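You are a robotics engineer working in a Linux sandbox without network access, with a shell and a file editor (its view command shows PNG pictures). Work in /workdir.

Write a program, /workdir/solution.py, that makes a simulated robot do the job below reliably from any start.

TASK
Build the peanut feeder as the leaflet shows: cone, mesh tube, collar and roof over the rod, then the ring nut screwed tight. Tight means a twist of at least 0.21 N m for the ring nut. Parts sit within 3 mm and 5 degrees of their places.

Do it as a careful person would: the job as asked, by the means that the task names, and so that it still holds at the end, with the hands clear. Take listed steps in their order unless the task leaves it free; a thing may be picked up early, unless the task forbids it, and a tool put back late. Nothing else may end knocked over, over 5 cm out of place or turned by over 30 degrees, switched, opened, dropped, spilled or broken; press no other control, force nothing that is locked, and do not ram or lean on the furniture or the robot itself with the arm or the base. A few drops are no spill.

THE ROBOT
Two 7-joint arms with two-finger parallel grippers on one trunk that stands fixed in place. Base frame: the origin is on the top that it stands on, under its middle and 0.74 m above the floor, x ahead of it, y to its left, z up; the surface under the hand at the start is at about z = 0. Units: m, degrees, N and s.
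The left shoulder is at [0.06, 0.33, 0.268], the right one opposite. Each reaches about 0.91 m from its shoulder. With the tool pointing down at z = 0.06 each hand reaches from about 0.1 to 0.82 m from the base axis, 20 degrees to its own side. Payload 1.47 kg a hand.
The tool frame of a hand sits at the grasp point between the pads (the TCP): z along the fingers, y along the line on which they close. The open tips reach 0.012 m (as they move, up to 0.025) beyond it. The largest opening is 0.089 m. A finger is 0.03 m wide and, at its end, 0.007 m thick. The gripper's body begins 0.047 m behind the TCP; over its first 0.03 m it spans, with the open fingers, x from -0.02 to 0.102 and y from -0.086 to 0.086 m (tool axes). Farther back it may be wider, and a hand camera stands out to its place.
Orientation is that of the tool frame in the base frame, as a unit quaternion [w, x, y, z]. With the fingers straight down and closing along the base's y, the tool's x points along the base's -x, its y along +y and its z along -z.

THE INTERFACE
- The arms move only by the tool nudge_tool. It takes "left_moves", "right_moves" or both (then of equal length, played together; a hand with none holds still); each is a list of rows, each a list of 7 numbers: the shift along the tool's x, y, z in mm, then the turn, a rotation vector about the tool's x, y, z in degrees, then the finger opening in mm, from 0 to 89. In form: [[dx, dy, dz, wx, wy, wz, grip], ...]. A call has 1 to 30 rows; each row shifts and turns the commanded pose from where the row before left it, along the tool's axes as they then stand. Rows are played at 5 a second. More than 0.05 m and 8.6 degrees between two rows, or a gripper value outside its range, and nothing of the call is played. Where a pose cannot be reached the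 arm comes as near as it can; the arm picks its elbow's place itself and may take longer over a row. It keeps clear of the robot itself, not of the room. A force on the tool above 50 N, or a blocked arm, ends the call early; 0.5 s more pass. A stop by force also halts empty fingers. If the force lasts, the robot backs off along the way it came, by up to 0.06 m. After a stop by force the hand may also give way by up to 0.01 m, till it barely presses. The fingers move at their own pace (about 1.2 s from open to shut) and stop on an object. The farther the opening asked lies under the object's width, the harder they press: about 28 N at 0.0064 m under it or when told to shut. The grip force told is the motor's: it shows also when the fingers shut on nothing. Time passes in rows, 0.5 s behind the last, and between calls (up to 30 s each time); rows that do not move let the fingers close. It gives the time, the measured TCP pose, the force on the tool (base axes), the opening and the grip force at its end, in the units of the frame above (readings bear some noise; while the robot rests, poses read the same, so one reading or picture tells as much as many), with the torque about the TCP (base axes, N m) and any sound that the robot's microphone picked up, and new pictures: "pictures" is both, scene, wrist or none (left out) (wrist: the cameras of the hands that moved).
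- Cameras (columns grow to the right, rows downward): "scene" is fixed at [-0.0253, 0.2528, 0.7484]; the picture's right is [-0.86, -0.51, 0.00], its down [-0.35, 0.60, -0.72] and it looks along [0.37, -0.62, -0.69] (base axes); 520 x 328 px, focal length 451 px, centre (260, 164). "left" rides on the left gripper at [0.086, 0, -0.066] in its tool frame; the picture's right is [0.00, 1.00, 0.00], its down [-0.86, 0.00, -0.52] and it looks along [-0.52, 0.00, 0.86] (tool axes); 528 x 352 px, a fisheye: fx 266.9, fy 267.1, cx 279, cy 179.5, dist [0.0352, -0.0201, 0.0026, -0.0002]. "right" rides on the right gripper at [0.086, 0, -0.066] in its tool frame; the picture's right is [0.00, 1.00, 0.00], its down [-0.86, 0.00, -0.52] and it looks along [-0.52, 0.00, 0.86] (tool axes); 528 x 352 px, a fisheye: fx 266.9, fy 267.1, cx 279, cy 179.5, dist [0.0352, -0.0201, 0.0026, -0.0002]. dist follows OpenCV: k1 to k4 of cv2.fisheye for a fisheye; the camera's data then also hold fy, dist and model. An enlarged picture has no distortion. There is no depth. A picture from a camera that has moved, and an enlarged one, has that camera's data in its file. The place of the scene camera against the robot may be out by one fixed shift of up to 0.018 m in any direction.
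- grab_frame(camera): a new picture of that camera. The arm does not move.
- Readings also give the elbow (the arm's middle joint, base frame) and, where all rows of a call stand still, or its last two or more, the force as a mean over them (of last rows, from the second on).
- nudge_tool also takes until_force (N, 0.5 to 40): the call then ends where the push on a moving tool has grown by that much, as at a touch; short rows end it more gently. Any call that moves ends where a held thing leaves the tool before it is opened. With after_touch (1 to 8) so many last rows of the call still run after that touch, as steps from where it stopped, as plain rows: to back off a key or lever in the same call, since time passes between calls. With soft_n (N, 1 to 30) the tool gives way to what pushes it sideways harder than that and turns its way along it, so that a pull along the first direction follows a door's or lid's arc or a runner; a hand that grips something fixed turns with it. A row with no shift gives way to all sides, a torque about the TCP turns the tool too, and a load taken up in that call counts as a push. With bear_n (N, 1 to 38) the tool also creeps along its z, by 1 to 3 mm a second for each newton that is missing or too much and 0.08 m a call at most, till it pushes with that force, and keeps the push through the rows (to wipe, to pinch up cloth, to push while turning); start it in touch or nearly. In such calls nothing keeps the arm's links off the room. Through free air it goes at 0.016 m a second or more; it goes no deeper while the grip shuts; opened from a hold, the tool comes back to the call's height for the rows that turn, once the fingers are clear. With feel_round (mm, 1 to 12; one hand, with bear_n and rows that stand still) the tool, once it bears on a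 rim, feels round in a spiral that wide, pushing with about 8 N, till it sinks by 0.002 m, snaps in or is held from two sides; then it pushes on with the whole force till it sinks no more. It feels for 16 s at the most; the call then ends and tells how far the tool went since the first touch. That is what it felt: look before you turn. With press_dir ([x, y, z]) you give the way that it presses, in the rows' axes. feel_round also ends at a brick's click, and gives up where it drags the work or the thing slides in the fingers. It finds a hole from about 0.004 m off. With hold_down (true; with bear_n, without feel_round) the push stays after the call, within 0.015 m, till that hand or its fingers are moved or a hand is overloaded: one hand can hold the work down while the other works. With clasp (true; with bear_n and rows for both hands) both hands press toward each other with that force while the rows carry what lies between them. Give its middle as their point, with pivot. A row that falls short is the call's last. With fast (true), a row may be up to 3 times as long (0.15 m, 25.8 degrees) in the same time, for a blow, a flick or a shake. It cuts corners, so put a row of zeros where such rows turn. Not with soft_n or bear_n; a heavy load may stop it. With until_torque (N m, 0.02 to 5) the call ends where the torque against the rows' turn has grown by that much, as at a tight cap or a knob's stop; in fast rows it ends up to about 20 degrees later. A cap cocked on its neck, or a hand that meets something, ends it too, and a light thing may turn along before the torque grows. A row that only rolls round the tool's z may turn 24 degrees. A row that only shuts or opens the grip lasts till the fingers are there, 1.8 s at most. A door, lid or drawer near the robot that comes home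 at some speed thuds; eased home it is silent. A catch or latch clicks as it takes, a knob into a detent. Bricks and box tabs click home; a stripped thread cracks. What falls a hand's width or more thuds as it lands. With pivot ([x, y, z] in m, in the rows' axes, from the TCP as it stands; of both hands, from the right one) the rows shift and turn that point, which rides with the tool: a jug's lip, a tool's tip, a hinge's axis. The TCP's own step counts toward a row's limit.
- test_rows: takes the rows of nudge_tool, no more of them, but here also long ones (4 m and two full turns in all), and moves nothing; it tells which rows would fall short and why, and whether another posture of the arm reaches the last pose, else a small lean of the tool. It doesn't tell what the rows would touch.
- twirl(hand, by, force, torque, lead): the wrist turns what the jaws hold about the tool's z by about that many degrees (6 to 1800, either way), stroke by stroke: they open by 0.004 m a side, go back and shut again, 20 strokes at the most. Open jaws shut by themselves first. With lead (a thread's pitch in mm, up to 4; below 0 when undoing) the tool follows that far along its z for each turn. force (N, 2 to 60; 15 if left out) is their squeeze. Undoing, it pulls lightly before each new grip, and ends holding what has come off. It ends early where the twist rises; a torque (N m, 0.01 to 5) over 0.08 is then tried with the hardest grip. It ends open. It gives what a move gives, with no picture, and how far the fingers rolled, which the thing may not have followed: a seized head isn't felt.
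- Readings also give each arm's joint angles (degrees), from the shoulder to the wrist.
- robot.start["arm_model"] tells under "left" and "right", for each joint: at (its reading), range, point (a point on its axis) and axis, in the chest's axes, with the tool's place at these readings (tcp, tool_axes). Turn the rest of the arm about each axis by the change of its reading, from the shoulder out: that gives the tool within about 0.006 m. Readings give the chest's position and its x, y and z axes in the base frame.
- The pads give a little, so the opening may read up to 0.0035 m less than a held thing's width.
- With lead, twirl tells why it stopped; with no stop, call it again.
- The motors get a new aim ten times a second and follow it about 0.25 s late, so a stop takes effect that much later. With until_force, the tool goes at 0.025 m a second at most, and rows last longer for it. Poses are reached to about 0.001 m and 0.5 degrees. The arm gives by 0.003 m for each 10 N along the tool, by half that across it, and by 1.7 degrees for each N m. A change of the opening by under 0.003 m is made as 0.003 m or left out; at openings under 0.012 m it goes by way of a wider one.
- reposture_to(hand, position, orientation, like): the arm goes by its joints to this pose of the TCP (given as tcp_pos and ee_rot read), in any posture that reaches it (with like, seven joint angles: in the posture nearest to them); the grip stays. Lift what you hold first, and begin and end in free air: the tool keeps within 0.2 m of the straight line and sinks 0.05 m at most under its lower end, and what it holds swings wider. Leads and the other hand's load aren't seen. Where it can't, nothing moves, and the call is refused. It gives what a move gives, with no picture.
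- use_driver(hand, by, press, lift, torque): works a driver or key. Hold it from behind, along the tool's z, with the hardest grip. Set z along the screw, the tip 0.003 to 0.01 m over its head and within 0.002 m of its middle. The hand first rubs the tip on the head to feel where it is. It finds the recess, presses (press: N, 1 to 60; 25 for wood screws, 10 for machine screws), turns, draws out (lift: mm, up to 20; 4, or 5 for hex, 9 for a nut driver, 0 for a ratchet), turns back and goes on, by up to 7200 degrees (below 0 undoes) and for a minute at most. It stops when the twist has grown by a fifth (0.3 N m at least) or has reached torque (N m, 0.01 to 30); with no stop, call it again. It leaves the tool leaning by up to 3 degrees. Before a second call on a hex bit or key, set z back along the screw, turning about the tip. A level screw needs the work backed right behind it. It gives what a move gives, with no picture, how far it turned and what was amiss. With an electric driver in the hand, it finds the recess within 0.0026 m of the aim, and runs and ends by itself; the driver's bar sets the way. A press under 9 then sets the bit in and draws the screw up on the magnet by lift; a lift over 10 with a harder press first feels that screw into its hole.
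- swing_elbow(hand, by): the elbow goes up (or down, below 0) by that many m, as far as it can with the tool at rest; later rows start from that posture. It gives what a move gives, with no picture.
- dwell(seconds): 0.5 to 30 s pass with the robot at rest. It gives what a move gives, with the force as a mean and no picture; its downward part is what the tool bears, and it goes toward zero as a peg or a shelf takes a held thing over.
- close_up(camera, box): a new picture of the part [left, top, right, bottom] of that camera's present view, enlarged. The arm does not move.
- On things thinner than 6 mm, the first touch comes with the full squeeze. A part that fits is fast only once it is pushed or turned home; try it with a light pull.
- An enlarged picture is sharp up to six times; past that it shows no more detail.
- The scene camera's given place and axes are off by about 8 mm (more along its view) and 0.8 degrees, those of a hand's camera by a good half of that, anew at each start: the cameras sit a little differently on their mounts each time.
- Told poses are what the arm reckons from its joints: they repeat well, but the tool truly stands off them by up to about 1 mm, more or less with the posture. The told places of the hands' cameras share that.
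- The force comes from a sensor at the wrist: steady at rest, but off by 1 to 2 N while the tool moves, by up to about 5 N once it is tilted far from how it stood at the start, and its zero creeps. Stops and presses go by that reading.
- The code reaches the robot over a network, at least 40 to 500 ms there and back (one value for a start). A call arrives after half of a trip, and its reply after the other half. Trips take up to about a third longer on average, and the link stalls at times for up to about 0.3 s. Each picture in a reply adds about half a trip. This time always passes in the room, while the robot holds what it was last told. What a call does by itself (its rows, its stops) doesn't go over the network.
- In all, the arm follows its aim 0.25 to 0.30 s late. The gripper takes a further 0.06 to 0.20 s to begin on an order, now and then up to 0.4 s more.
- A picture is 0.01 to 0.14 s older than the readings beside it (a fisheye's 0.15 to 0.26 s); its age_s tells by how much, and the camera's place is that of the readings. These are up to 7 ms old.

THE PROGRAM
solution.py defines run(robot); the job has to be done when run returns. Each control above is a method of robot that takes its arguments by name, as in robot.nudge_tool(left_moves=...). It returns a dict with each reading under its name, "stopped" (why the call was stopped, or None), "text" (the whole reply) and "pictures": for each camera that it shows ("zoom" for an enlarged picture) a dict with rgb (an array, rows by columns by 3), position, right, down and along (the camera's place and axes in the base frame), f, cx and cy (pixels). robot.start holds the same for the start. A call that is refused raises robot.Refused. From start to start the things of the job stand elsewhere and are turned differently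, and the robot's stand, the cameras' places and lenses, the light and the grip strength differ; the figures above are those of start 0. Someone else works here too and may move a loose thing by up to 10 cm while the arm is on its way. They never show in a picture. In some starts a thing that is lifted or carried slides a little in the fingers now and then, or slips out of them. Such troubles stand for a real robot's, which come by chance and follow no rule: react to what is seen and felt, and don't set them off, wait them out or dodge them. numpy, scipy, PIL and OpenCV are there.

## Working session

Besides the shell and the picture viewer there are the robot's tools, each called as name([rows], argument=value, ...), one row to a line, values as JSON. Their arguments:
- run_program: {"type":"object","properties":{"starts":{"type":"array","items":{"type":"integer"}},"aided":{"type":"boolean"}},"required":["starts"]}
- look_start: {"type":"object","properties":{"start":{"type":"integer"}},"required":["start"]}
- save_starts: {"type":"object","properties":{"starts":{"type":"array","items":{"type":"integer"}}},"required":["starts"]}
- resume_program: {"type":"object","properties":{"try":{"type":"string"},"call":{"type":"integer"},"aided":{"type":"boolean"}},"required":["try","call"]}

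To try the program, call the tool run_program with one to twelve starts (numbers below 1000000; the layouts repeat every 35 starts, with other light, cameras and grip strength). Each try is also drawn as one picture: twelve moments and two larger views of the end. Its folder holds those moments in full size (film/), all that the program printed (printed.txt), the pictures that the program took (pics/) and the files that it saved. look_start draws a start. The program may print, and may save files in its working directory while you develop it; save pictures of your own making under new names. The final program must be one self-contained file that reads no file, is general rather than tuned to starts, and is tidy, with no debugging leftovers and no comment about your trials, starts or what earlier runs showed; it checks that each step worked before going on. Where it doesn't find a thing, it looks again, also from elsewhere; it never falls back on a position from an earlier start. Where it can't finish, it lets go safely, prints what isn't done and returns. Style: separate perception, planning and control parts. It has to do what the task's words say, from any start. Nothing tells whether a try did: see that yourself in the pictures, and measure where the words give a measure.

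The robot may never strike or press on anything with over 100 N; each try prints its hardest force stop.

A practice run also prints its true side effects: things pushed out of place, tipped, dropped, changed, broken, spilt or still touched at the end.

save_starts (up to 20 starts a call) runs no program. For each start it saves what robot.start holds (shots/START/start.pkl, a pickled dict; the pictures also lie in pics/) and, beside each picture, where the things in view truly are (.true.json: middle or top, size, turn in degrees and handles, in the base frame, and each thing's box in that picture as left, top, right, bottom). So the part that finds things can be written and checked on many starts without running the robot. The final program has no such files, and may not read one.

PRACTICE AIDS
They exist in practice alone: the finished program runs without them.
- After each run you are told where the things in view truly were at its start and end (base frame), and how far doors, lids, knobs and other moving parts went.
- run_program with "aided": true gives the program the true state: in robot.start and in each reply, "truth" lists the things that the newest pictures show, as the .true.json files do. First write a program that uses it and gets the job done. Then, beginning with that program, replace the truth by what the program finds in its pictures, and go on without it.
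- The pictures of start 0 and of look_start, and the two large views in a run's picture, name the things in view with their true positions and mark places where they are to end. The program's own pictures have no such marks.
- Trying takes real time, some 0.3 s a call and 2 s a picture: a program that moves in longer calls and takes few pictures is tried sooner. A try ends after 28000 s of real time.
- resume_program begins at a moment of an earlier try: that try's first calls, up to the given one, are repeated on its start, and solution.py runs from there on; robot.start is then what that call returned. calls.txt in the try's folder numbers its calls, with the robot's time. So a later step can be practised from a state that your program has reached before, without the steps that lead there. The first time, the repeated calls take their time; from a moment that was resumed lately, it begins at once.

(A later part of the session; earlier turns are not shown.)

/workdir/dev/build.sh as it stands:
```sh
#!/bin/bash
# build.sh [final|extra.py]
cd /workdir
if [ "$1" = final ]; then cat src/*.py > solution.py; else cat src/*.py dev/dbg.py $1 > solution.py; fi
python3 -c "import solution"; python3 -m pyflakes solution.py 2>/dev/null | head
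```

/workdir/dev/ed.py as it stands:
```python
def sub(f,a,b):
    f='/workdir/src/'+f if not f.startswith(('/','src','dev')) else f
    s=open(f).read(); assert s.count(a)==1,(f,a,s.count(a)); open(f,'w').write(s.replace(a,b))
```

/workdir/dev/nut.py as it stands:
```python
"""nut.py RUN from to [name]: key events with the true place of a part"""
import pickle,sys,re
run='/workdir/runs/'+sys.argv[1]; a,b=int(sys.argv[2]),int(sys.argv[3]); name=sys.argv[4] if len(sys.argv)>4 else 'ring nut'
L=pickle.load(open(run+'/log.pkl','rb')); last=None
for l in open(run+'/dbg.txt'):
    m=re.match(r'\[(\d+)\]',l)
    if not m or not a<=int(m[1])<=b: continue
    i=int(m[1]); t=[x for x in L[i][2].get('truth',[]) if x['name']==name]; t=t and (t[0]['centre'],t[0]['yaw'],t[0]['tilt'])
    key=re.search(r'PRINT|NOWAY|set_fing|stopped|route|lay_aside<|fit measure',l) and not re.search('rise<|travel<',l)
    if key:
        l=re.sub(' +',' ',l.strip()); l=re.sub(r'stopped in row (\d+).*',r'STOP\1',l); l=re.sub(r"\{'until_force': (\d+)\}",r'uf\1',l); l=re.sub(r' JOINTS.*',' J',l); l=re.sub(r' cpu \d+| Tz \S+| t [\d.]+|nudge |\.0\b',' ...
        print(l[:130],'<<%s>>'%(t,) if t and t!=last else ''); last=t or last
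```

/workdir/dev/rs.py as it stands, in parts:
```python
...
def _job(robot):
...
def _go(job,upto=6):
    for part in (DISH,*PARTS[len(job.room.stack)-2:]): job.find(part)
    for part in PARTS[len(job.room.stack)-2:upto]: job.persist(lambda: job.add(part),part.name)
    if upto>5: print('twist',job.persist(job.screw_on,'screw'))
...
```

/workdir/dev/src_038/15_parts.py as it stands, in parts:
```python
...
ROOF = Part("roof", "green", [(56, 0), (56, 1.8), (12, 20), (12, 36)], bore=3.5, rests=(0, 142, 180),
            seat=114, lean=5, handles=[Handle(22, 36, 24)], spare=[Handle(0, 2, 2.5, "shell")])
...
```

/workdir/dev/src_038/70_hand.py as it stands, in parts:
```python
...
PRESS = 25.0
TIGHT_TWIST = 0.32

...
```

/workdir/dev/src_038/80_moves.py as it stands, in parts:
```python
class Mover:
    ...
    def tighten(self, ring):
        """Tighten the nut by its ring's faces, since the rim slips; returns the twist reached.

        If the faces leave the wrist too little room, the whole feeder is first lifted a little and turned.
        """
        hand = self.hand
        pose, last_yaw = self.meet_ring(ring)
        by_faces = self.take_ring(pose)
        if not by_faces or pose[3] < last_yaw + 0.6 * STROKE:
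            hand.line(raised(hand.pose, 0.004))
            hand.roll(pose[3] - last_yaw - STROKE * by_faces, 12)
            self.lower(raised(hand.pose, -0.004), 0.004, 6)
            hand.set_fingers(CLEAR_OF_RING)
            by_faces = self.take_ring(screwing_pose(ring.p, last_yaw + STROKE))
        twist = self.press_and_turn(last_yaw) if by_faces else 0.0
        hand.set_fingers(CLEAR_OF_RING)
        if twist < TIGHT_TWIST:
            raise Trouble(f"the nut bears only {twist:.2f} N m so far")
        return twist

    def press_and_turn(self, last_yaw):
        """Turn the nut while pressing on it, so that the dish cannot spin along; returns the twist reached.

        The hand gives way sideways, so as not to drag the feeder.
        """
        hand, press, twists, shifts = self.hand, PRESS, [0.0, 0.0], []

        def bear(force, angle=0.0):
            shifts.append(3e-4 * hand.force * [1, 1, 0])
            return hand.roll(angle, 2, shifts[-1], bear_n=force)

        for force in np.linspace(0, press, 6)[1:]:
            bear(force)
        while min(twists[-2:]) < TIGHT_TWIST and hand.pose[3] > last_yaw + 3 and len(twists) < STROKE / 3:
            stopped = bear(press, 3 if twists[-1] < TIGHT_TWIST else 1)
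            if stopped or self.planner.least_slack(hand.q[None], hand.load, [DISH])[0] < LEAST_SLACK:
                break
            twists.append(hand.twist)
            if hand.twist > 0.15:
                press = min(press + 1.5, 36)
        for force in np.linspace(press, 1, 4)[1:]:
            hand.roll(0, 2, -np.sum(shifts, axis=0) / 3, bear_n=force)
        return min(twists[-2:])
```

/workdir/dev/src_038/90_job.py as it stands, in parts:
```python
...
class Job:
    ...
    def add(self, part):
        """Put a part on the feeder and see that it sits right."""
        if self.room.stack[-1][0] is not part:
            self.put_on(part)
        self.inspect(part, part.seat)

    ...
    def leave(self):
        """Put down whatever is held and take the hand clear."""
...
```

resume_program(try="038_start29", call=327, aided=true)

```text
start 29: the program ran to its end; ended at 848 s after 114 calls; force stops 0; side effects: none; picture: runs/040_start29/film.png
truly, at the start (base frame, m): feeder dish middle [0.433, -0.102, 0.079], turned -100.0 degrees; feeder cone middle [0.214, 0.003, 0.017], turned -72.0 degrees; mesh tube middle [0.473, 0.037, 0.055], turned 86.0 degrees; tube collar middle [0.218, -0.108, 0.012], turned -107.0 degrees; feeder roof middle [0.335, -0.314, 0.018], turned 81.0 degrees; ring nut middle [0.205, -0.309, 0.007], turned -150.0 degrees; peanut feeder leaflet middle [0.638, -0.144, 0.133], turned -91.0 degrees
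truly, at the end (base frame, m): feeder dish middle [0.428, -0.112, 0.079], turned -147.0 degrees; feeder cone middle [0.428, -0.112, 0.021], turned 167.0 degrees; mesh tube middle [0.427, -0.112, 0.059], turned -21.0 degrees; feeder roof middle [0.427, -0.111, 0.132], turned -148.0 degrees; ring nut middle [0.428, -0.112, 0.17], turned -103.0 degrees; peanut feeder leaflet middle [0.638, -0.144, 0.133], turned -91.0 degrees; bending pin middle [0.315, 0.558, 0.028], turned -90.0 degrees; bending jig leaflet middle [0.639, 0.45, 0.133], turned -90.0 degrees; brass roller middle [0.385, 0.586, 0.028], turned -90.0 degrees; brass roller middle [0.45, 0.586, 0.028], turned -90.0 degrees; bending pin middle [0.315, 0.608, 0.028], turned -90.0 degrees
True
undo 32 [-24, -17, -13, -9, -8, -8] yaw 5 Fz 33
undo 32 [-5, -6, -6, -6, -5, -4, -6, -5] yaw 29 Fz 31
redo 32 [1, 1, 1, -2, 1, 1, 1, 3] yaw 5 Fz 31
ease 15 [0, 1] yaw 5 Fz 15
ease 3 [3, 1] yaw 5 Fz 4
undo 3 [-4, -5, -6, -4, -5, -4, -4, -4] yaw 29 Fz 2
redo 3 [1, 1, 1, 1, 1, 1, 1, 1] yaw 5 Fz 3
press 15 [0, -4] yaw 5 Fz 14
press 28 [-4, -6] yaw 5 Fz 25
press 38 [-4, 0] yaw 5 Fz 36
tight 38 [3, 4, 5, 5, 5, 7, 7, 8, 13, 13, 18, 13, 24, 21, 31, 38, 40, 47, 45, 50, 56, 63, 68, 64, 63, 71, 71, 71, 64, 71, 68, 78, 72, 74, 69, 74] yaw -101 Fz 40
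[]
```

```bash
cd /workdir && cat > /tmp/e2.py <<'EOF'
from ed import sub
sub('70_hand.py','TIGHT_TWIST = 0.32','AIMED_TWIST, SURE_TWIST = 0.38, 0.3')
sub('80_moves.py','if twist < TIGHT_TWIST:','if twist < SURE_TWIST:')
sub('80_moves.py','while min(twists[-2:]) < TIGHT_TWIST and','while min(twists[-2:]) < AIMED_TWIST and')
sub('80_moves.py','3 if twists[-1] < TIGHT_TWIST else 1','3 if twists[-1] < AIMED_TWIST else 1')
EOF
PYTHONPATH=dev python3 /tmp/e2.py && bash dev/build.sh
```

```text
(no output)
```

run_program(starts=[60,61,63,65,66,67,68,35], aided=true)

```text
start 60: the program ran to its end; ended at 595 s after 314 calls; force stops 0; side effects: none; picture: runs/041_start60/film.png
truly, at the start (base frame, m): feeder dish middle [0.349, -0.166, 0.079], turned -67.0 degrees; feeder cone middle [0.422, -0.02, 0.017], turned 122.0 degrees; mesh tube middle [0.499, -0.209, 0.055], turned -98.0 degrees; tube collar middle [0.253, -0.322, 0.012], turned -82.0 degrees; feeder roof middle [0.184, -0.496, 0.018], turned 149.0 degrees; ring nut middle [0.433, -0.428, 0.007], turned -47.0 degrees; peanut feeder leaflet middle [0.645, -0.241, 0.133], turned -91.0 degrees
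truly, at the end (base frame, m): feeder dish middle [0.37, -0.244, 0.079], turned -176.0 degrees; feeder cone middle [0.369, -0.244, 0.021], turned -4.0 degrees; mesh tube middle [0.369, -0.244, 0.059], turned -163.0 degrees; tube collar middle [0.369, -0.244, 0.118], turned 64.0 degrees; feeder roof middle [0.369, -0.243, 0.132], turned -67.0 degrees; ring nut middle [0.37, -0.244, 0.17], turned -73.0 degrees; bending pin middle [0.315, 0.458, 0.028], turned -90.0 degrees; brass roller middle [0.385, 0.486, 0.028], turned -90.0 degrees; bending pin middle [0.315, 0.508, 0.028], turned -90.0 degrees; brass roller middle [0.45, 0.486, 0.028], turned -90.0 degrees; bending jig leaflet middle [0.639, 0.35, 0.133], turned -90.0 degrees; peanut feeder leaflet middle [0.645, -0.241, 0.133], turned -91.0 degrees; wire guide middle [0.36, 0.605, 0.025], turned -90.0 degrees; stop block middle [0.3, 0.605, 0.025], turned -90.0 degrees; bow former middle [0.435, 0.61, 0.028], turned -90.0 degrees
Trying again to measure the dish: the dish is not where it was.
The feeder is built; the nut was tightened with 0.40 N m.

start 61: the program ran to its end; ended at 643 s after 376 calls; force stops 0; side effects: none; picture: runs/041_start61/film.png
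truly, at the start (base frame, m): feeder dish middle [0.172, -0.139, 0.079], turned 16.0 degrees; feeder cone middle [0.372, -0.265, 0.017], turned 85.0 degrees; mesh tube middle [0.454, -0.137, 0.055], turned 52.0 degrees; tube collar middle [0.24, -0.304, 0.012], turned 40.0 degrees; feeder roof middle [0.354, -0.597, 0.018], turned 108.0 degrees; ring nut middle [0.483, -0.498, 0.007], turned -171.0 degrees; peanut feeder leaflet middle [0.64, -0.28, 0.133], turned -89.0 degrees
truly, at the end (base frame, m): feeder dish middle [0.175, -0.14, 0.079], turned -77.0 degrees; feeder cone middle [0.175, -0.139, 0.021], turned 18.0 degrees; mesh tube middle [0.175, -0.139, 0.059], turned 82.0 degrees; tube collar middle [0.175, -0.14, 0.118], turned -54.0 degrees; feeder roof middle [0.175, -0.14, 0.132], turned -62.0 degrees; ring nut middle [0.175, -0.14, 0.17], turned 137.0 degrees; bending pin middle [0.315, 0.408, 0.028], turned -90.0 degrees; brass roller middle [0.385, 0.436, 0.028], turned -90.0 degrees; bending pin middle [0.315, 0.458, 0.028], turned -90.0 degrees; brass roller middle [0.45, 0.436, 0.028], turned -90.0 degrees; bending jig leaflet middle [0.639, 0.3, 0.133], turned -90.0 degrees; wire guide middle [0.36, 0.555, 0.025], turned -90.0 degrees; stop block middle [0.3, 0.555, 0.025], turned -90.0 degrees; bow former middle [0.435, 0.56, 0.028], turned -90.0 degrees
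Trying again to put on the cone: the cone slipped out of the fingers.
Trying again to put on the cone: the cone slipped out of the fingers.
Trying again to put on the cone: the cone slipped out of the fingers.
Trying again to put on the cone: the cone slipped out of the fingers.
The feeder is built; the nut was tightened with 0.39 N m.

start 63: the program ran to its end; ended at 583 s after 308 calls; force stops 0; side effects: none; picture: runs/041_start63/film.png
truly, at the start (base frame, m): feeder dish middle [0.405, -0.405, 0.079], turned 97.0 degrees; feeder cone middle [0.212, -0.223, 0.017], turned -150.0 degrees; mesh tube middle [0.393, -0.262, 0.055], turned 149.0 degrees; tube collar middle [0.271, -0.66, 0.012], turned 92.0 degrees; feeder roof middle [0.386, -0.581, 0.018], turned 4.0 degrees; ring nut middle [0.233, -0.587, 0.007], turned 66.0 degrees; peanut feeder leaflet middle [0.636, -0.336, 0.133], turned -89.0 degrees; bending jig leaflet middle [0.639, 0.25, 0.133], turned -90.0 degrees
truly, at the end (base frame, m): feeder dish middle [0.404, -0.407, 0.079], turned 22.0 degrees; feeder cone middle [0.404, -0.407, 0.021], turned -13.0 degrees; mesh tube middle [0.404, -0.407, 0.059], turned 59.0 degrees; feeder roof middle [0.404, -0.408, 0.132], turned -41.0 degrees; ring nut middle [0.404, -0.407, 0.17], turned -115.0 degrees; bending pin middle [0.315, 0.358, 0.028], turned -90.0 degrees; brass roller middle [0.385, 0.386, 0.028], turned -90.0 degrees; brass roller middle [0.45, 0.386, 0.028], turned -90.0 degrees; wire guide middle [0.36, 0.505, 0.025], turned -90.0 degrees; stop block middle [0.3, 0.505, 0.025], turned -90.0 degrees; bow former middle [0.435, 0.51, 0.028], turned -90.0 degrees; peanut feeder leaflet middle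 [0.636, -0.336, 0.133], turned -89.0 degrees; bending jig leaflet middle [0.639, 0.25, 0.133], turned -90.0 degrees
The feeder is built; the nut was tightened with 0.38 N m.

start 65: the program ran to its end; ended at 745 s after 354 calls; force stops 0; side effects: none; picture: runs/041_start65/film.png
truly, at the start (base frame, m): feeder dish middle [0.313, -0.396, 0.079], turned 76.0 degrees; feeder cone middle [0.188, -0.181, 0.017], turned -103.0 degrees; mesh tube middle [0.367, -0.247, 0.055], turned -116.0 degrees; tube collar middle [0.172, -0.413, 0.012], turned 100.0 degrees; feeder roof middle [0.28, -0.583, 0.018], turned -48.0 degrees; ring nut middle [0.168, -0.515, 0.007], turned -178.0 degrees; peanut feeder leaflet middle [0.539, -0.3, 0.133], turned -90.0 degrees; bending jig leaflet middle [0.539, 0.3, 0.133], turned -90.0 degrees
truly, at the end (base frame, m): feeder dish middle [0.317, -0.396, 0.079], turned -81.0 degrees; feeder cone middle [0.317, -0.396, 0.021], turned -52.0 degrees; mesh tube middle [0.317, -0.395, 0.059], turned 170.0 degrees; feeder roof middle [0.317, -0.396, 0.132], turned 125.0 degrees; ring nut middle [0.317, -0.396, 0.17], turned -37.0 degrees; bending jig leaflet middle [0.539, 0.3, 0.133], turned -90.0 degrees; brass roller middle [0.35, 0.436, 0.028], turned -90.0 degrees; brass roller middle [0.285, 0.436, 0.028], turned -90.0 degrees; bending pin middle [0.215, 0.408, 0.028], turned -90.0 degrees; peanut feeder leaflet middle [0.539, -0.3, 0.133], turned -90.0 degrees; bending pin middle [0.215, 0.458, 0.028], turned -90.0 degrees; bow former middle [0.335, 0.56, 0.028], turned -90.0 degrees; wire guide middle [0.26, 0.555, 0.025], turned -90.0 degrees; stop block middle [0.2, 0.555, 0.025], turned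 -90.0 degrees
Trying again to put on the cone: the cone is not where it was.
Trying again to put on the mesh tube: the mesh tube slipped out of the fingers.
Trying again to put on the mesh tube: the mesh tube slipped out of the fingers.
The feeder is built; the nut was tightened with 0.42 N m.

start 66: the program ran to its end; ended at 555 s after 312 calls; force stops 0; side effects: none; picture: runs/041_start66/film.png
truly, at the start (base frame, m): feeder dish middle [0.384, -0.411, 0.079], turned 81.0 degrees; feeder cone middle [0.19, -0.357, 0.017], turned 38.0 degrees; mesh tube middle [0.346, -0.178, 0.055], turned -102.0 degrees; tube collar middle [0.213, -0.566, 0.012], turned 6.0 degrees; feeder roof middle [0.482, -0.583, 0.018], turned -176.0 degrees; ring nut middle [0.263, -0.269, 0.007], turned 137.0 degrees; peanut feeder leaflet middle [0.598, -0.276, 0.133], turned -86.0 degrees
truly, at the end (base frame, m): feeder dish middle [0.387, -0.411, 0.079], turned -65.0 degrees; feeder cone middle [0.387, -0.411, 0.021], turned 102.0 degrees; mesh tube middle [0.387, -0.41, 0.059], turned 67.0 degrees; tube collar middle [0.387, -0.411, 0.118], turned 101.0 degrees; feeder roof middle [0.387, -0.411, 0.132], turned 38.0 degrees; ring nut middle [0.387, -0.411, 0.17], turned -37.0 degrees; bending pin middle [0.315, 0.358, 0.028], turned -90.0 degrees; brass roller middle [0.385, 0.386, 0.028], turned -90.0 degrees; bending pin middle [0.315, 0.408, 0.028], turned -90.0 degrees; brass roller middle [0.45, 0.386, 0.028], turned -90.0 degrees; wire guide middle [0.36, 0.505, 0.025], turned -90.0 degrees; stop block middle [0.3, 0.505, 0.025], turned -90.0 degrees; bow former middle [0.435, 0.51, 0.028], turned -90.0 degrees; peanut feeder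 leaflet middle [0.598, -0.276, 0.133], turned -86.0 degrees; bending jig leaflet middle [0.639, 0.25, 0.133], turned -90.0 degrees
The feeder is built; the nut was tightened with 0.40 N m.

start 67: the program ran to its end; ended at 520 s after 311 calls; force stops 0; side effects: none; picture: runs/041_start67/film.png
truly, at the start (base frame, m): feeder dish middle [0.424, -0.365, 0.079], turned -29.0 degrees; feeder cone middle [0.445, -0.172, 0.017], turned 126.0 degrees; mesh tube middle [0.252, -0.286, 0.055], turned 41.0 degrees; tube collar middle [0.303, -0.635, 0.012], turned -138.0 degrees; feeder roof middle [0.178, -0.478, 0.018], turned -80.0 degrees; ring nut middle [0.483, -0.603, 0.007], turned 99.0 degrees; bending jig leaflet middle [0.639, 0.25, 0.133], turned -90.0 degrees
truly, at the end (base frame, m): feeder dish middle [0.429, -0.368, 0.079], turned -179.0 degrees; feeder cone middle [0.429, -0.368, 0.021], turned 142.0 degrees; mesh tube middle [0.429, -0.368, 0.059], turned 131.0 degrees; tube collar middle [0.429, -0.368, 0.118], turned 118.0 degrees; feeder roof middle [0.429, -0.368, 0.132], turned 12.0 degrees; ring nut middle [0.429, -0.368, 0.17], turned -37.0 degrees; bending pin middle [0.315, 0.358, 0.028], turned -90.0 degrees; brass roller middle [0.385, 0.386, 0.028], turned -90.0 degrees; bending pin middle [0.315, 0.408, 0.028], turned -90.0 degrees; brass roller middle [0.45, 0.386, 0.028], turned -90.0 degrees; peanut feeder leaflet middle [0.645, -0.353, 0.133], turned -91.0 degrees; wire guide middle [0.36, 0.505, 0.025], turned -90.0 degrees; stop block middle [0.3, 0.505, 0.025], turned -90.0 degrees; bow former middle [0.435, 0.51, 0.028], turned -90.0 degrees; bending jig leaflet middle [0.639, 0.25, 0.133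], turned -90.0 degrees
The feeder is built; the nut was tightened with 0.42 N m.

start 68: the program ran to its end; ended at 711 s after 377 calls; force stops 0; side effects: none; picture: runs/041_start68/film.png
truly, at the start (base frame, m): feeder dish middle [0.411, -0.341, 0.079], turned -173.0 degrees; feeder cone middle [0.257, -0.108, 0.017], turned 118.0 degrees; mesh tube middle [0.432, -0.193, 0.055], turned 107.0 degrees; tube collar middle [0.205, -0.374, 0.012], turned -113.0 degrees; feeder roof middle [0.355, -0.522, 0.018], turned 40.0 degrees; ring nut middle [0.221, -0.467, 0.007], turned -10.0 degrees; peanut feeder leaflet middle [0.631, -0.305, 0.133], turned -87.0 degrees
truly, at the end (base frame, m): feeder dish middle [0.412, -0.342, 0.079], turned 120.0 degrees; feeder cone middle [0.412, -0.342, 0.021], turned -16.0 degrees; mesh tube middle [0.411, -0.342, 0.059], turned 43.0 degrees; tube collar middle [0.411, -0.343, 0.118], turned -62.0 degrees; feeder roof middle [0.412, -0.342, 0.132], turned -27.0 degrees; ring nut middle [0.412, -0.342, 0.17], turned 65.0 degrees; bending pin middle [0.315, 0.458, 0.028], turned -90.0 degrees; brass roller middle [0.385, 0.486, 0.028], turned -90.0 degrees; bending pin middle [0.315, 0.508, 0.028], turned -90.0 degrees; brass roller middle [0.45, 0.486, 0.028], turned -90.0 degrees; peanut feeder leaflet middle [0.631, -0.305, 0.133], turned -87.0 degrees; bending jig leaflet middle [0.639, 0.35, 0.133], turned -90.0 degrees; wire guide middle [0.36, 0.605, 0.025], turned -90.0 degrees; stop block middle [0.3, 0.605, 0.025], turned -90.0 degrees; bow former middle [0.435, 0.61, 0.028], turned -90.0 degrees
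Trying again to put on the collar: the collar slipped out of the fingers.
Trying again to put on the ring nut: the ring nut slipped out of the fingers.
Trying again to put on the ring nut: the fingers missed the ring nut.
Trying again to put on the ring nut: the fingers missed the ring nut.
The feeder is built; the nut was tightened with 0.45 N m.

start 35: the program ran to its end; ended at 731 s after 383 calls; force stops 0; side effects: none; picture: runs/041_start35/film.png
truly, at the start (base frame, m): feeder dish middle [0.183, -0.13, 0.079], turned 11.0 degrees; feeder cone middle [0.331, -0.283, 0.017], turned 124.0 degrees; mesh tube middle [0.38, -0.13, 0.055], turned 133.0 degrees; tube collar middle [0.25, -0.485, 0.012], turned 93.0 degrees; feeder roof middle [0.381, -0.498, 0.018], turned -177.0 degrees; ring nut middle [0.372, -0.394, 0.007], turned 63.0 degrees; peanut feeder leaflet middle [0.628, -0.221, 0.133], turned -95.0 degrees
truly, at the end (base frame, m): feeder dish middle [0.187, -0.133, 0.079], turned -114.0 degrees; feeder cone middle [0.187, -0.133, 0.021], turned 4.0 degrees; mesh tube middle [0.187, -0.132, 0.059], turned 12.0 degrees; tube collar middle [0.187, -0.132, 0.118], turned -14.0 degrees; feeder roof middle [0.187, -0.132, 0.132], turned -46.0 degrees; ring nut middle [0.187, -0.133, 0.17], turned 121.0 degrees; bending pin middle [0.315, 0.458, 0.028], turned -90.0 degrees; brass roller middle [0.385, 0.486, 0.028], turned -90.0 degrees; bending pin middle [0.315, 0.508, 0.028], turned -90.0 degrees; brass roller middle [0.45, 0.486, 0.028], turned -90.0 degrees; bending jig leaflet middle [0.639, 0.35, 0.133], turned -90.0 degrees; wire guide middle [0.36, 0.605, 0.025], turned -90.0 degrees; stop block middle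 [0.3, 0.605, 0.025], turned -90.0 degrees; bow former middle [0.435, 0.61, 0.028], turned -90.0 degrees
Trying again to put on the cone: the fingers missed the cone.
Trying again to put on the mesh tube: the mesh tube slipped out of the fingers.
Trying again to put on the mesh tube: the mesh tube slipped out of the fingers.
Trying again to put on the collar: the collar slipped out of the fingers.
Trying again to put on the collar: the collar slipped out of the fingers.
The feeder is built; the nut was tightened with 0.44 N m.
```

```bash
cd /workdir && grep -n PRINT runs/041_start68/dbg.txt runs/041_start35/dbg.txt | cut -c1-140
```

```text
runs/041_start68/dbg.txt:120:[90] PRINT Trying again to put on the collar: the collar slipped out of the fingers.
runs/041_start68/dbg.txt:212:[159] PRINT Trying again to put on the ring nut: the ring nut slipped out of the fingers.
runs/041_start68/dbg.txt:239:[173] PRINT Trying again to put on the ring nut: the fingers missed the ring nut.
runs/041_start68/dbg.txt:267:[188] PRINT Trying again to put on the ring nut: the fingers missed the ring nut.
runs/041_start68/dbg.txt:464:[376] PRINT The feeder is built; the nut was tightened with 0.45 N m.
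runs/041_start35/dbg.txt:52:[32] PRINT Trying again to put on the cone: the fingers missed the cone.
runs/041_start35/dbg.txt:114:[75] PRINT Trying again to put on the mesh tube: the mesh tube slipped out of the fingers.
runs/041_start35/dbg.txt:141:[89] PRINT Trying again to put on the mesh tube: the mesh tube slipped out of the fingers.
runs/041_start35/dbg.txt:201:[131] PRINT Trying again to put on the collar: the collar slipped out of the fingers.
runs/041_start35/dbg.txt:230:[146] PRINT Trying again to put on the collar: the collar slipped out of the fingers.
runs/041_start35/dbg.txt:485:[382] PRINT The feeder is built; the nut was tightened with 0.44 N m.
```

```bash
cd /workdir && sed -n 212,300p runs/041_start68/dbg.txt | grep -v "arrived\|repos" | cut -c1-190; echo; sed -n 36,66p runs/041_start35/dbg.txt | grep -v "arrived\|repos"| cut -c1-190
```

```text
[159] PRINT Trying again to put on the ring nut: the ring nut slipped out of the fingers.
[159] route to [215.0, -459.0, 315.0, -40.0, 0.0, 0.0] cost 0.0 min 0.0 total 0.1  cpu 59
[160]    nudge travel<view<find 12  t 333.3 p [214.7, -458.9, 315.3] F [0.4, -0.1, -0.1] Tz 0.0 w 16.0  
[162] fit <lambda> ring nut [287.3, -504.9, 9.2] match 0.51 err [1.2, -0.5, -1.1] tilt 96.7/96 yaw 162/-17.0
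[162] fit <lambda> ring nut [286.9, -500.4, -0.0] match 0.45 err [-5.0, -14.3, 11.5] tilt 0.4/96 yaw 114/-17.0
[162] fit <lambda> ring nut [285.4, -504.4, 10.6] match 0.81 err [-0.0, -0.2, 0.7] tilt 95.7/96 yaw -17/-17.0
[162] fit <lambda> ring nut [285.3, -504.7, 9.1] match 0.67 err [-0.1, -1.0, 5.7] tilt 76.3/96 yaw 166/-17.0
[162] fit <lambda> ring nut [285.1, -504.8, 8.9] match 0.52 err [0.4, -1.3, 5.6] tilt 76.1/96 yaw 158/-17.0
[162] fit <lambda> ring nut [285.1, -505.0, 8.6] match 0.59 err [0.4, -0.9, 0.8] tilt 89.4/96 yaw 158/-17.0
[162] fit <lambda> ring nut [277.2, -499.8, 8.5] match 0.50 err [-1.3, 0.3, 1.1] tilt 88.2/96 yaw 137/-17.0
[162] fit <lambda> ring nut [286.7, -500.8, 8.0] match 0.35 err [0.4, 1.3, 9.5] tilt 60.9/96 yaw -33/-17.0
[162] fit <lambda> ring nut [275.9, -498.6, 9.8] match 0.52 err [-2.0, 0.2, 5.7] tilt 78.4/96 yaw -53/-17.0
[162] fit <lambda> ring nut [285.1, -505.5, 14.3] match 0.44 err [-0.7, -1.5, 1.7] tilt 103.6/96 yaw 154/-17.0
[162] fit <lambda> ring nut [285.4, -504.5, 11.7] match 0.79 err [-0.0, -0.2, 1.6] tilt 96.2/96 yaw -17/-17.0
[162] fit <lambda> ring nut [287.3, -499.9, 7.1] match 0.38 err [-0.8, -0.0, 12.1] tilt 47.9/96 yaw 165/-17.0
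[162] route to [329.0, -368.0, 196.0, -107.0, -35.0, 0.0] cost 3.4 min 0.5 total 4.1  cpu 73
[163]    nudge travel<hover_over<pick 14  t 351.1 p [329.2, -367.8, 196.5] F [-0.3, -1.3, 0.8] Tz -0.01 w 42.8  
[166]    nudge go<pick<fetch 6 {'until_force': 10} t 358.7 p [303.4, -453.0, 69.8] F [-0.3, -1.3, 0.9] Tz -0.01 w 42.8  
[167] fit <lambda> ring nut [284.9, -503.9, 10.6] match 0.81 err [-0.6, 0.4, 0.6] tilt 95.9/96 yaw -17/-17.0
[168]    nudge go<pick<fetch 1  t 360.3 p [298.6, -462.2, 54.1] F [-0.6, -1.2, 0.7] Tz 0.0 w 42.8  
[169]    nudge go<reach_in<pick 6 {'until_force': 8} t 362.2 p [293.2, -479.5, 33.5] F [-0.3, -1.3, 0.8] Tz -0.01 w 42.8  
[170]    nudge reach_in<pick<fetch 10 {'until_force': 3} t 364.6 p [293.7, -479.3, 28.3] F [-0.3, -1.2, 0.9] Tz -0.02 w 42.8 stopped in row 8 (right hand): the force on the tool changed by a
[171]    nudge reach_in<pick<fetch 1  t 365.6 p [293.7, -479.4, 29.0] F [-0.3, -1.1, 0.5] Tz -0.01 w 42.8  
[172]    nudge set_fingers<pick<fetch 1  t 367.4 p [293.8, -479.3, 29.6] F [-0.4, -1.6, 2.8] Tz -0.02 w 16.8  
[173]    nudge set_fingers<pick<fetch 1  t 369.0 p [293.6, -479.2, 29.3] F [-0.1, -1.4, 0.7] Tz -0.02 w 42.8  
[173] PRINT Trying again to put on the ring nut: the fingers missed the ring nut.
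[174]    nudge rise<travel<view 10  t 371.9 p [297.4, -462.3, 195.9] F [-0.4, -1.3, 0.7] Tz -0.02 w 42.8  
[174] route to [284.0, -480.0, 315.0, -34.0, 0.0, 0.0] cost 0.0 min 0.0 total 0.1  cpu 74
[175]    nudge travel<view<find 15  t 376.0 p [284.6, -480.5, 315.8] F [0.3, -0.4, 0.0] Tz 0.0 w 42.8  
[177] fit <lambda> ring nut [291.6, -505.8, 11.5] match 0.77 err [-0.2, -0.4, 1.5] tilt 96.0/96 yaw -16/-16.0
[177] fit <lambda> ring nut [293.5, -497.7, 0.0] match 0.33 err [-3.1, -11.3, 11.5] tilt 4.6/96 yaw 110/-16.0
[177] fit <lambda> ring nut [291.0, -505.5, 9.1] match 0.57 err [0.4, -0.6, -1.2] tilt 96.8/96 yaw 158/-16.0
[177] fit <lambda> ring nut [292.6, -506.8, 9.3] match 0.53 err [1.2, -1.4, 1.1] tilt 90.4/96 yaw 160/-16.0
[177] fit <lambda> ring nut [291.4, -505.7, 10.5] match 0.77 err [-0.3, -0.4, 0.7] tilt 95.5/96 yaw -17/-16.0
[177] fit <lambda> ring nut [295.2, -503.4, 7.5] match 0.39 err [3.1, -0.7, 9.4] tilt 59.5/96 yaw 177/-16.0
[177] fit <lambda> ring nut [291.0, -506.5, 9.8] match 0.48 err [0.2, -1.8, 5.6] tilt 78.8/96 yaw -28/-16.0
[177] fit <lambda> ring nut [291.0, -505.7, 9.8] match 0.51 err [1.5, -1.6, 5.6] tilt 78.7/96 yaw 160/-16.0
[177] fit <lambda> ring nut [294.7, -503.0, 21.2] match 0.30 err [-0.2, 0.9, 4.0] tilt 118.0/96 yaw 154/-16.0
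[177] fit <lambda> ring nut [291.3, -506.0, 12.8] match 0.52 err [0.9, -1.3, 2.1] tilt 98.0/96 yaw 152/-16.0
[177] fit <lambda> ring nut [290.9, -505.9, 9.3] match 0.44 err [1.5, -2.0, 5.7] tilt 77.2/96 yaw 153/-16.0
[177] fit <lambda> ring nut [302.6, -503.4, 19.2] match 0.35 err [3.1, 1.0, 2.6] tilt 116.4/96 yaw -175/-16.0
[177] route to [311.0, -444.0, 196.0, 73.0, 15.0, 0.0] cost 1.0 min 0.8 total 2.5  cpu 85
[178]    nudge travel<hover_over<pick 22  t 392.8 p [310.7, -444.5, 195.5] F [0.0, -0.7, 0.1] Tz -0.02 w 42.8  
[181]    nudge go<pick<fetch 5 {'until_force': 10} t 399.1 p [302.0, -474.9, 76.5] F [0.2, -0.4, 0.6] Tz -0.01 w 42.8  
[182] fit <lambda> ring nut [290.8, -505.4, 10.1] match 0.93 err [-1.0, -0.0, 0.2] tilt 95.5/96 yaw -17/-16.0
[183]    nudge go<pick<fetch 1  t 400.6 p [298.8, -479.1, 57.0] F [0.0, -0.5, 0.2] Tz -0.03 w 42.8  
[184]    nudge go<reach_in<pick 6 {'until_force': 8} t 402.6 p [297.7, -487.5, 33.0] F [-0.1, -0.7, 0.3] Tz 0.0 w 42.8  
[185]    nudge reach_in<pick<fetch 11 {'until_force': 3} t 405.1 p [296.8, -486.5, 26.7] F [0.4, -0.4, 1.0] Tz -0.03 w 42.8 stopped in row 9 (right hand): the force on the tool changed by as
[186]    nudge reach_in<pick<fetch 1  t 406.1 p [297.5, -486.9, 28.1] F [0.1, -0.4, 0.5] Tz -0.01 w 42.8  
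[187]    nudge set_fingers<pick<fetch 1  t 407.6 p [297.7, -487.1, 28.5] F [0.1, -0.8, 2.3] Tz -0.01 w 16.8  
[188]    nudge set_fingers<pick<fetch 1  t 409.2 p [297.6, -486.8, 27.9] F [0.3, -0.4, 0.4] Tz -0.01 w 42.8  
[188] PRINT Trying again to put on the ring nut: the fingers missed the ring nut.
[189]    nudge rise<travel<view 9  t 411.9 p [300.0, -478.5, 196.3] F [0.1, -0.7, 0.5] Tz -0.02 w 42.8  
[189] route to [290.0, -482.0, 315.0, -34.0, 0.0, 0.0] cost 0.0 min 0.0 total 0.8  cpu 86
[190]    nudge travel<view<find 19  t 416.8 p [290.9, -482.8, 314.9] F [0.4, 0.2, 0.0] Tz 0.0 w 42.8  
[192] fit <lambda> ring nut [301.7, -506.1, 11.7] match 0.83 err [0.2, -0.0, -0.2] tilt 104.3/104 yaw 164/-15.0
[192] fit <lambda> ring nut [303.0, -500.2, 0.0] match 0.50 err [-2.7, -12.4, 12.5] tilt 3.9/104 yaw 113/-15.0
[192] fit <lambda> ring nut [300.8, -505.8, 6.4] match 0.69 err [1.2, -1.0, 6.2] tilt 69.7/104 yaw 168/-15.0
[192] fit <lambda> ring nut [302.0, -506.5, 15.1] match 0.57 err [2.1, -1.1, 2.9] tilt 105.4/104 yaw 150/-15.0
[192] fit <lambda> ring nut [300.6, -507.4, 9.3] match 0.53 err [1.5, -2.1, 6.8] tilt 76.8/104 yaw 156/-15.0
[192] fit <lambda> ring nut [301.4, -505.4, 8.3] match 0.62 err [1.6, -1.7, 10.4] tilt 62.3/104 yaw 171/-15.0
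[192] fit <lambda> ring nut [300.3, -507.2, 8.1] match 0.57 err [1.0, -1.4, 1.9] tilt 87.6/104 yaw 158/-15.0
[192] fit <lambda> ring nut [301.4, -504.0, 7.5] match 0.57 err [3.0, -1.6, 10.5] tilt 59.3/104 yaw 149/-15.0
[192] fit <lambda> ring nut [300.5, -507.5, 8.6] match 0.62 err [0.6, -1.4, 2.0] tilt 88.8/104 yaw 158/-15.0
[192] fit <lambda> ring nut [307.0, -506.2, 17.7] match 0.57 err [1.6, -0.1, 3.6] tilt 111.3/104 yaw 175/-15.0
[192] fit <lambda> ring nut [305.2, -508.8, 9.4] match 0.51 err [1.4, -1.6, 2.1] tilt 91.0/104 yaw 171/-15.0
[192] fit <lambda> ring nut [300.6, -507.5, 8.9] match 0.54 err [0.5, -1.3, 2.3] tilt 88.8/104 yaw -21/-15.0
[192] route to [313.0, -467.0, 195.0, 74.0, 8.0, 0.0] cost 10.4 min 5.4 total 11.0  cpu 99
[193]    nudge travel<hover_over<pick 22  t 436.0 p [313.6, -466.1, 195.2] F [0.1, 0.1, 0.3] Tz -0.01 w 42.8  
[196]    nudge go<pick<fetch 4 {'until_force': 10} t 442.3 p [308.3, -482.6, 76.3] F [0.3, -0.1, 0.2] Tz -0.01 w 42.8  
[197] fit <lambda> ring nut [301.3, -506.1, 12.1] match 0.93 err [-0.1, -0.0, 0.3] tilt 104.2/104 yaw 165/-15.0
[198]    nudge go<pick<fetch 1  t 443.8 p [307.8, -486.1, 57.1] F [0.2, 0.0, 0.4] Tz 0.0 w 42.8  
[199]    nudge go<reach_in<pick 6 {'until_force': 8} t 445.7 p [306.6, -491.0, 30.9] F [0.1, 0.1, 0.2] Tz 0.0 w 42.8  
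[200]    nudge reach_in<pick<fetch 10 {'until_force': 3} t 447.9 p [306.7, -490.3, 25.8] F [0.4, 0.1, 0.6] Tz 0.0 w 42.8 stopped in row 7 (right hand): the force on the tool changed by as mu
[201]    nudge reach_in<pick<fetch 1  t 448.8 p [306.6, -490.4, 26.7] F [0.1, 0.0, 0.1] Tz 0.0 w 42.8  
[202]    nudge set_fingers<pick<fetch 1  t 450.4 p [306.6, -490.5, 27.0] F [0.4, -0.1, 0.7] Tz -0.01 w 30.0  
[203]    nudge rise<travel<view 11  t 453.6 p [309.4, -477.6, 220.7] F [0.1, 0.0, -0.4] Tz -0.01 w 30.0  
[203] route to [407.0, -358.0, 323.0, 75.0, 0.0, 0.0] cost 0.0 min 0.0 total 0.2  cpu 100
[204]    nudge travel<view<view_feeder 10  t 456.6 p [407.9, -358.5, 322.8] F [0.1, 0.2, -0.3] Tz -0.01 w 30.0  
[206] fit <lambda> dish [412.9, -340.4, 0.2] match 0.95 err [1.0, 0.8, 0.2] tilt 0.2/0
[206] route to [418.0, -322.0, 259.0, -105.0, -96.0, 0.0] cost 0.8 min 0.5 total 3.7 JOINTS [[35, -30, -30, 125, -15, 82, -65], [-37, -45, 25, 115, -16, 94, 31], [-89, -54, 112, 116, -30, 98

[19] fit calibrate dish [182.1, -131.3, -0.1] match 0.80 err [-0.8, -1.4, -0.1] tilt 0.1/0
[19] room -0.648 0.74 [([0.525, -0.22], -2), ([0.54, 0.36], 0)]
[19] route to [171.0, -504.0, 246.0, -59.0, 0.0, 0.0] cost 0.6 min 0.3 total 0.7  cpu 9
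[20]    nudge travel<view<find 18  t 47.5 p [172.0, -503.1, 244.9] F [0.0, 0.3, -0.4] Tz 0.01 w 13.4  
[22] fit <lambda> cone [329.1, -283.1, 0.1] match 0.88 err [-1.8, -0.1, -0.4] tilt 0.1/0
[22] route to [427.0, -186.0, 196.0, 45.0, 42.0, 0.0] cost 0.7 min 0.7 total 0.9  cpu 16
[23]    nudge travel<hover_over<pick 29  t 61.2 p [426.9, -185.6, 196.6] F [1.6, -0.8, 0.4] Tz -0.15 w 37.8  
[26]    nudge go<pick<fetch 5 {'until_force': 10} t 68.5 p [356.5, -256.8, 83.9] F [1.8, -0.5, 0.3] Tz -0.13 w 37.8  
[27] fit <lambda> cone [331.1, -282.9, 0.1] match 0.96 err [0.1, 0.0, -0.4] tilt 0.3/0
[28]    nudge go<pick<fetch 1  t 70.0 p [348.8, -264.9, 69.1] F [1.8, -0.8, 0.1] Tz -0.16 w 37.8  
[29]    nudge go<reach_in<pick 6 {'until_force': 8} t 72.0 p [335.3, -278.3, 47.0] F [1.7, -0.5, 0.5] Tz -0.12 w 37.8  
[30]    nudge reach_in<pick<fetch 1  t 73.0 p [336.5, -279.1, 47.0] F [1.8, -0.6, 0.4] Tz -0.14 w 37.8  
[31]    nudge set_fingers<pick<fetch 1  t 74.5 p [335.9, -279.4, 47.0] F [1.5, -0.6, 0.2] Tz -0.13 w 0.0  
[32]    nudge set_fingers<pick<fetch 1  t 76.0 p [335.8, -279.4, 46.9] F [1.8, -0.7, 0.2] Tz -0.15 w 38.1  
[32] PRINT Trying again to put on the cone: the fingers missed the cone.
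[33]    nudge rise<travel<view 9  t 78.6 p [350.1, -265.0, 196.1] F [2.0, -0.8, 0.2] Tz -0.18 w 38.1  
[33] route to [317.0, -280.0, 305.0, 10.0, 0.0, 0.0] cost 0.0 min 0.0 total 0.2  cpu 16
[34]    nudge travel<view<find 14  t 82.4 p [316.7, -278.8, 304.8] F [0.2, -0.4, 0.1] Tz 0.0 w 38.1  
[36] fit <lambda> cone [296.6, -222.7, -0.1] match 0.92 err [-1.3, -0.7, -0.6] tilt 0.3/0
[36] fit <lambda> cone [309.1, -222.7, 23.1] match 0.17 err [-3.5, 1.0, -1.4] tilt 117.2/0
[36] fit <lambda> cone [304.4, -227.8, 32.6] match 0.47 err [8.1, -7.4, -0.7] tilt 171.8/0
[36] fit <lambda> cone [301.2, -225.5, 15.2] match 0.55 err [13.7, -5.6, 10.7] tilt 40.3/0
[36] fit <lambda> cone [298.7, -223.2, 11.4] match 0.51 err [9.0, -1.1, 8.7] tilt 29.9/0
[36] fit <lambda> cone [301.3, -224.3, 11.1] match 0.54 err [7.7, -8.4, 8.8] tilt 27.2/0
[36] fit <lambda> cone [307.5, -226.1, 29.9] match 0.53 err [0.7, 3.1, 1.0] tilt 136.3/0
[36] fit <lambda> cone [301.1, -225.4, 10.7] match 0.45 err [7.8, 1.8, 8.7] tilt 25.1/0
[36] fit <lambda> cone [307.0, -228.2, 30.3] match 0.51 err [-2.0, -5.6, 1.0] tilt 138.0/0
[36] fit <lambda> cone [301.6, -224.2, 10.7] match 0.44 err [2.7, -8.8, 8.8] tilt 23.9/0
```

```bash
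cd /workdir/dev && sed -n 140,146p ../runs/023_start4/calls.txt; grep -n "^\[14[0-4]\]" ../runs/023_start4/dbg.txt | cut -c1-220; cat > y4.py <<'EOF'
def _run(robot):
    job=_job(robot); job.room.upset.add(ROOF); _go(job,4); job.leave()
EOF
python3 rs.py 023_start4 142 3 y4.py && echo built
```

```text
140 286.9 s nudge_tool
141 292.8 s nudge_tool
142 294.1 s nudge_tool
143 300.9 s nudge_tool
144 301.0 s grab_frame
145 301.3 s close_up
146 304.2 s nudge_tool
189:[140]    nudge rise<pick<fetch 11  t 286.9 p [227.2, -605.8, 234.0] F [0.4, 0.0, -0.8] Tz 0.0 w 23.2  
190:[140] route to [350.0, -460.0, 317.0, -180.0, 0.0] cost 0.0 min 0.0 slack 49  cpu 82
191:[141]    nudge travel<view<view_feeder 11  t 292.8 p [350.1, -460.4, 317.1] F [0.4, -0.5, -0.3] Tz 0.0 w 0.0 stopped in row 11 (right hand): the held thing left the tool; the commanded pose is now the measured one ['
192:[142]    nudge set_fingers<release<check_hold 1  t 294.1 p [350.2, -460.5, 316.8] F [0.3, -0.1, -0.2] Tz 0.0 w 16.0  
193:[142] PRINT Trying again to put on the roof: the roof slipped out of the fingers.
194:[142] route to [267.0, -419.0, 300.0, -24.0, -15.0] cost 0.0 min 0.0 slack 66  cpu 83
195:[143]    nudge travel<view<find 26  t 300.9 p [267.0, -418.6, 299.6] F [0.2, -0.1, -0.1] Tz 0.01 w 16.0  
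196:[143] arrived; joint miss 1 [-11. -68.  -7. 155.  -9.  78.  11.]
built
```

resume_program(try="023_start4", call=142, aided=true)

```text
start 4: the program ran to its end; ended at 434 s after 73 calls; force stops 0; side effects: none; picture: runs/042_start4/film.png
truly, at the start (base frame, m): feeder dish middle [0.329, -0.457, 0.079], turned -88.0 degrees; feeder cone middle [0.436, -0.278, 0.017], turned -81.0 degrees; mesh tube middle [0.307, -0.207, 0.055], turned -144.0 degrees; tube collar middle [0.197, -0.447, 0.012], turned -144.0 degrees; feeder roof middle [0.227, -0.604, 0.018], turned 180.0 degrees; ring nut middle [0.369, -0.575, 0.007], turned 72.0 degrees; bending jig leaflet middle [0.589, 0.25, 0.133], turned -90.0 degrees; peanut feeder leaflet middle [0.597, -0.314, 0.133], turned -90.0 degrees
truly, at the end (base frame, m): feeder dish middle [0.328, -0.456, 0.079], turned -87.0 degrees; feeder cone middle [0.328, -0.457, 0.021], turned 23.0 degrees; mesh tube middle [0.328, -0.456, 0.059], turned 97.0 degrees; tube collar middle [0.329, -0.456, 0.118], turned 143.0 degrees; feeder roof middle [0.329, -0.456, 0.132], turned 160.0 degrees; ring nut middle [0.369, -0.575, 0.007], turned 72.0 degrees; brass roller middle [0.335, 0.386, 0.028], turned -90.0 degrees; brass roller middle [0.4, 0.386, 0.028], turned -90.0 degrees; bending pin middle [0.265, 0.358, 0.028], turned -90.0 degrees; bending pin middle [0.265, 0.408, 0.028], turned -90.0 degrees; bending jig leaflet middle [0.589, 0.25, 0.133], turned -90.0 degrees; wire guide middle [0.31, 0.505, 0.025], turned -90.0 degrees; bow former middle [0.385, 0.51, 0.028], turned -90.0 degrees; peanut feeder leaflet middle [0.597, -0.314, 0.133], turned -90.0 degrees; stop block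 middle [0.25, 0.505, 0.025], turned -90.0 degrees
```

```bash
cd /workdir && python3 dev/nut.py 042_start4 0 80 "feeder roof" | cut -c1-190
```

```text
[0] route to [319,-448,314,-25,0,0] cost 0 min 0 total 0.2 <<([0.448, -0.367, 0.021], 48.0, 142)>>
[6] route to [409,-387,314,-10,0,0] cost 0 min 0 total 0 
[9] route to [229,-414,309,-27,12,0] cost 0.8 min 0.8 total 0.9 
[11] route to [413,-618,314,-40,0,0] cost 0 min 0 total 0.1 
[15] route to [175,-617,314,-48,0,0] cost 0.4 min 0.4 total 0.6 
[19] route to [390,-281,200,34,0,-29] cost 19.1 min 19.1 total 19.3 
[28] set_fingers<pick<fetch 1 p [427.1,-335,77.2] F [0.4,-0.6,0.5] w 4.1 <<([0.447, -0.366, 0.021], 47.0, 142)>>
[29] route to [231,-178,258,30,0,70] cost 8.6 min 8.6 total 8.7 <<([0.389, -0.278, 0.227], 47.0, 141)>>
[32] lower<lay_aside<fetch 30 uf3 p [231,-177,110.1] F [0.5,0.5,-1.5] w 4.1 <<([0.2, -0.125, 0.083], 17.0, 42)>>
[33] lower<lay_aside<fetch 4 uf3 p [230.9,-176.6,91.3] F [0.4,0.3,-1.5] w 4.1 <<([0.2, -0.124, 0.065], 17.0, 42)>>
[34] lower<lay_aside<fetch 30 uf3 p [231.5,-178,73.1] F [0.9,-0.5,0.9] w 4.1 <<([0.2, -0.125, 0.048], 17.0, 39)>>
[35] lower<lay_aside<fetch 4 uf3 p [231.2,-177.5,71.6] F [1,-0.8,2.6] w 4.3 <<([0.199, -0.124, 0.048], 17.0, 38)>>
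[36] set_fingers<release<lay_aside 1 p [231,-177.5,71.5] F [0.4,0.3,-1] w 20 <<([0.202, -0.126, 0.045], 17.0, 33)>>
[37] route to [190,-133,314,56,0,0] cost 0 min 0 total 0.1 <<([0.215, -0.149, 0.018], 13.0, 0)>>
[40] route to [235,-128,195,45,10,0] cost 0.6 min 0.6 total 0.7 
[44] route to [235,-128,195,45,10,0] cost 0.6 min 0.6 total 0.6 
[53] set_fingers<pick<fetch 1 p [217.1,-146.2,46.3] F [0.4,0.3,0] w 23.9 <<([0.215, -0.148, 0.018], 13.0, 0)>>
[54] route to [301,-490,317,-180,10,0] cost 0 min 0 total 0.3 <<([0.213, -0.149, 0.203], 13.0, 0)>>
[58] route to [326,-458,232,-165,10,0] cost 0 min 0 total 0 <<([0.304, -0.49, 0.288], 145.0, 1)>>
[62] fit measure_over_rod roof [327.1,-458.3,188.5] match 0.89 err [0.1,-0.4,-0.5] tilt 0.2/0 <<([0.327, -0.458, 0.207], 160.0, 0)>>
[62] fit measure_over_rod dish [328.6,-457.3,-0.2] match 0.75 err [0.6,-1.3,-0.2] tilt 0/0 
[68] lower<lower_to_seat<thread 10 uf7 p [326.3,-457.1,160.5] F [0,0,0] w 23.9 STOP10 <<([0.329, -0.456, 0.132], 160.0, 0)>>
[69] set_fingers<release<thread 1 p [326.3,-457.1,160.5] F [0.4,-0.1,-0.1] w 40 
[70] route to [373,-449,319,-165,-5,0] cost 0 min 0 total 0 
[72] fit measure_on_feeder dish [329,-457.2,-0.2] match 0.94 err [0.6,-1.2,-0.2] tilt 0.3/0 
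[72] fit measure_on_feeder roof [329.1,-457.3,113.4] match 0.92 err [0.1,-1.3,-0.6] tilt 0.2/0 
```

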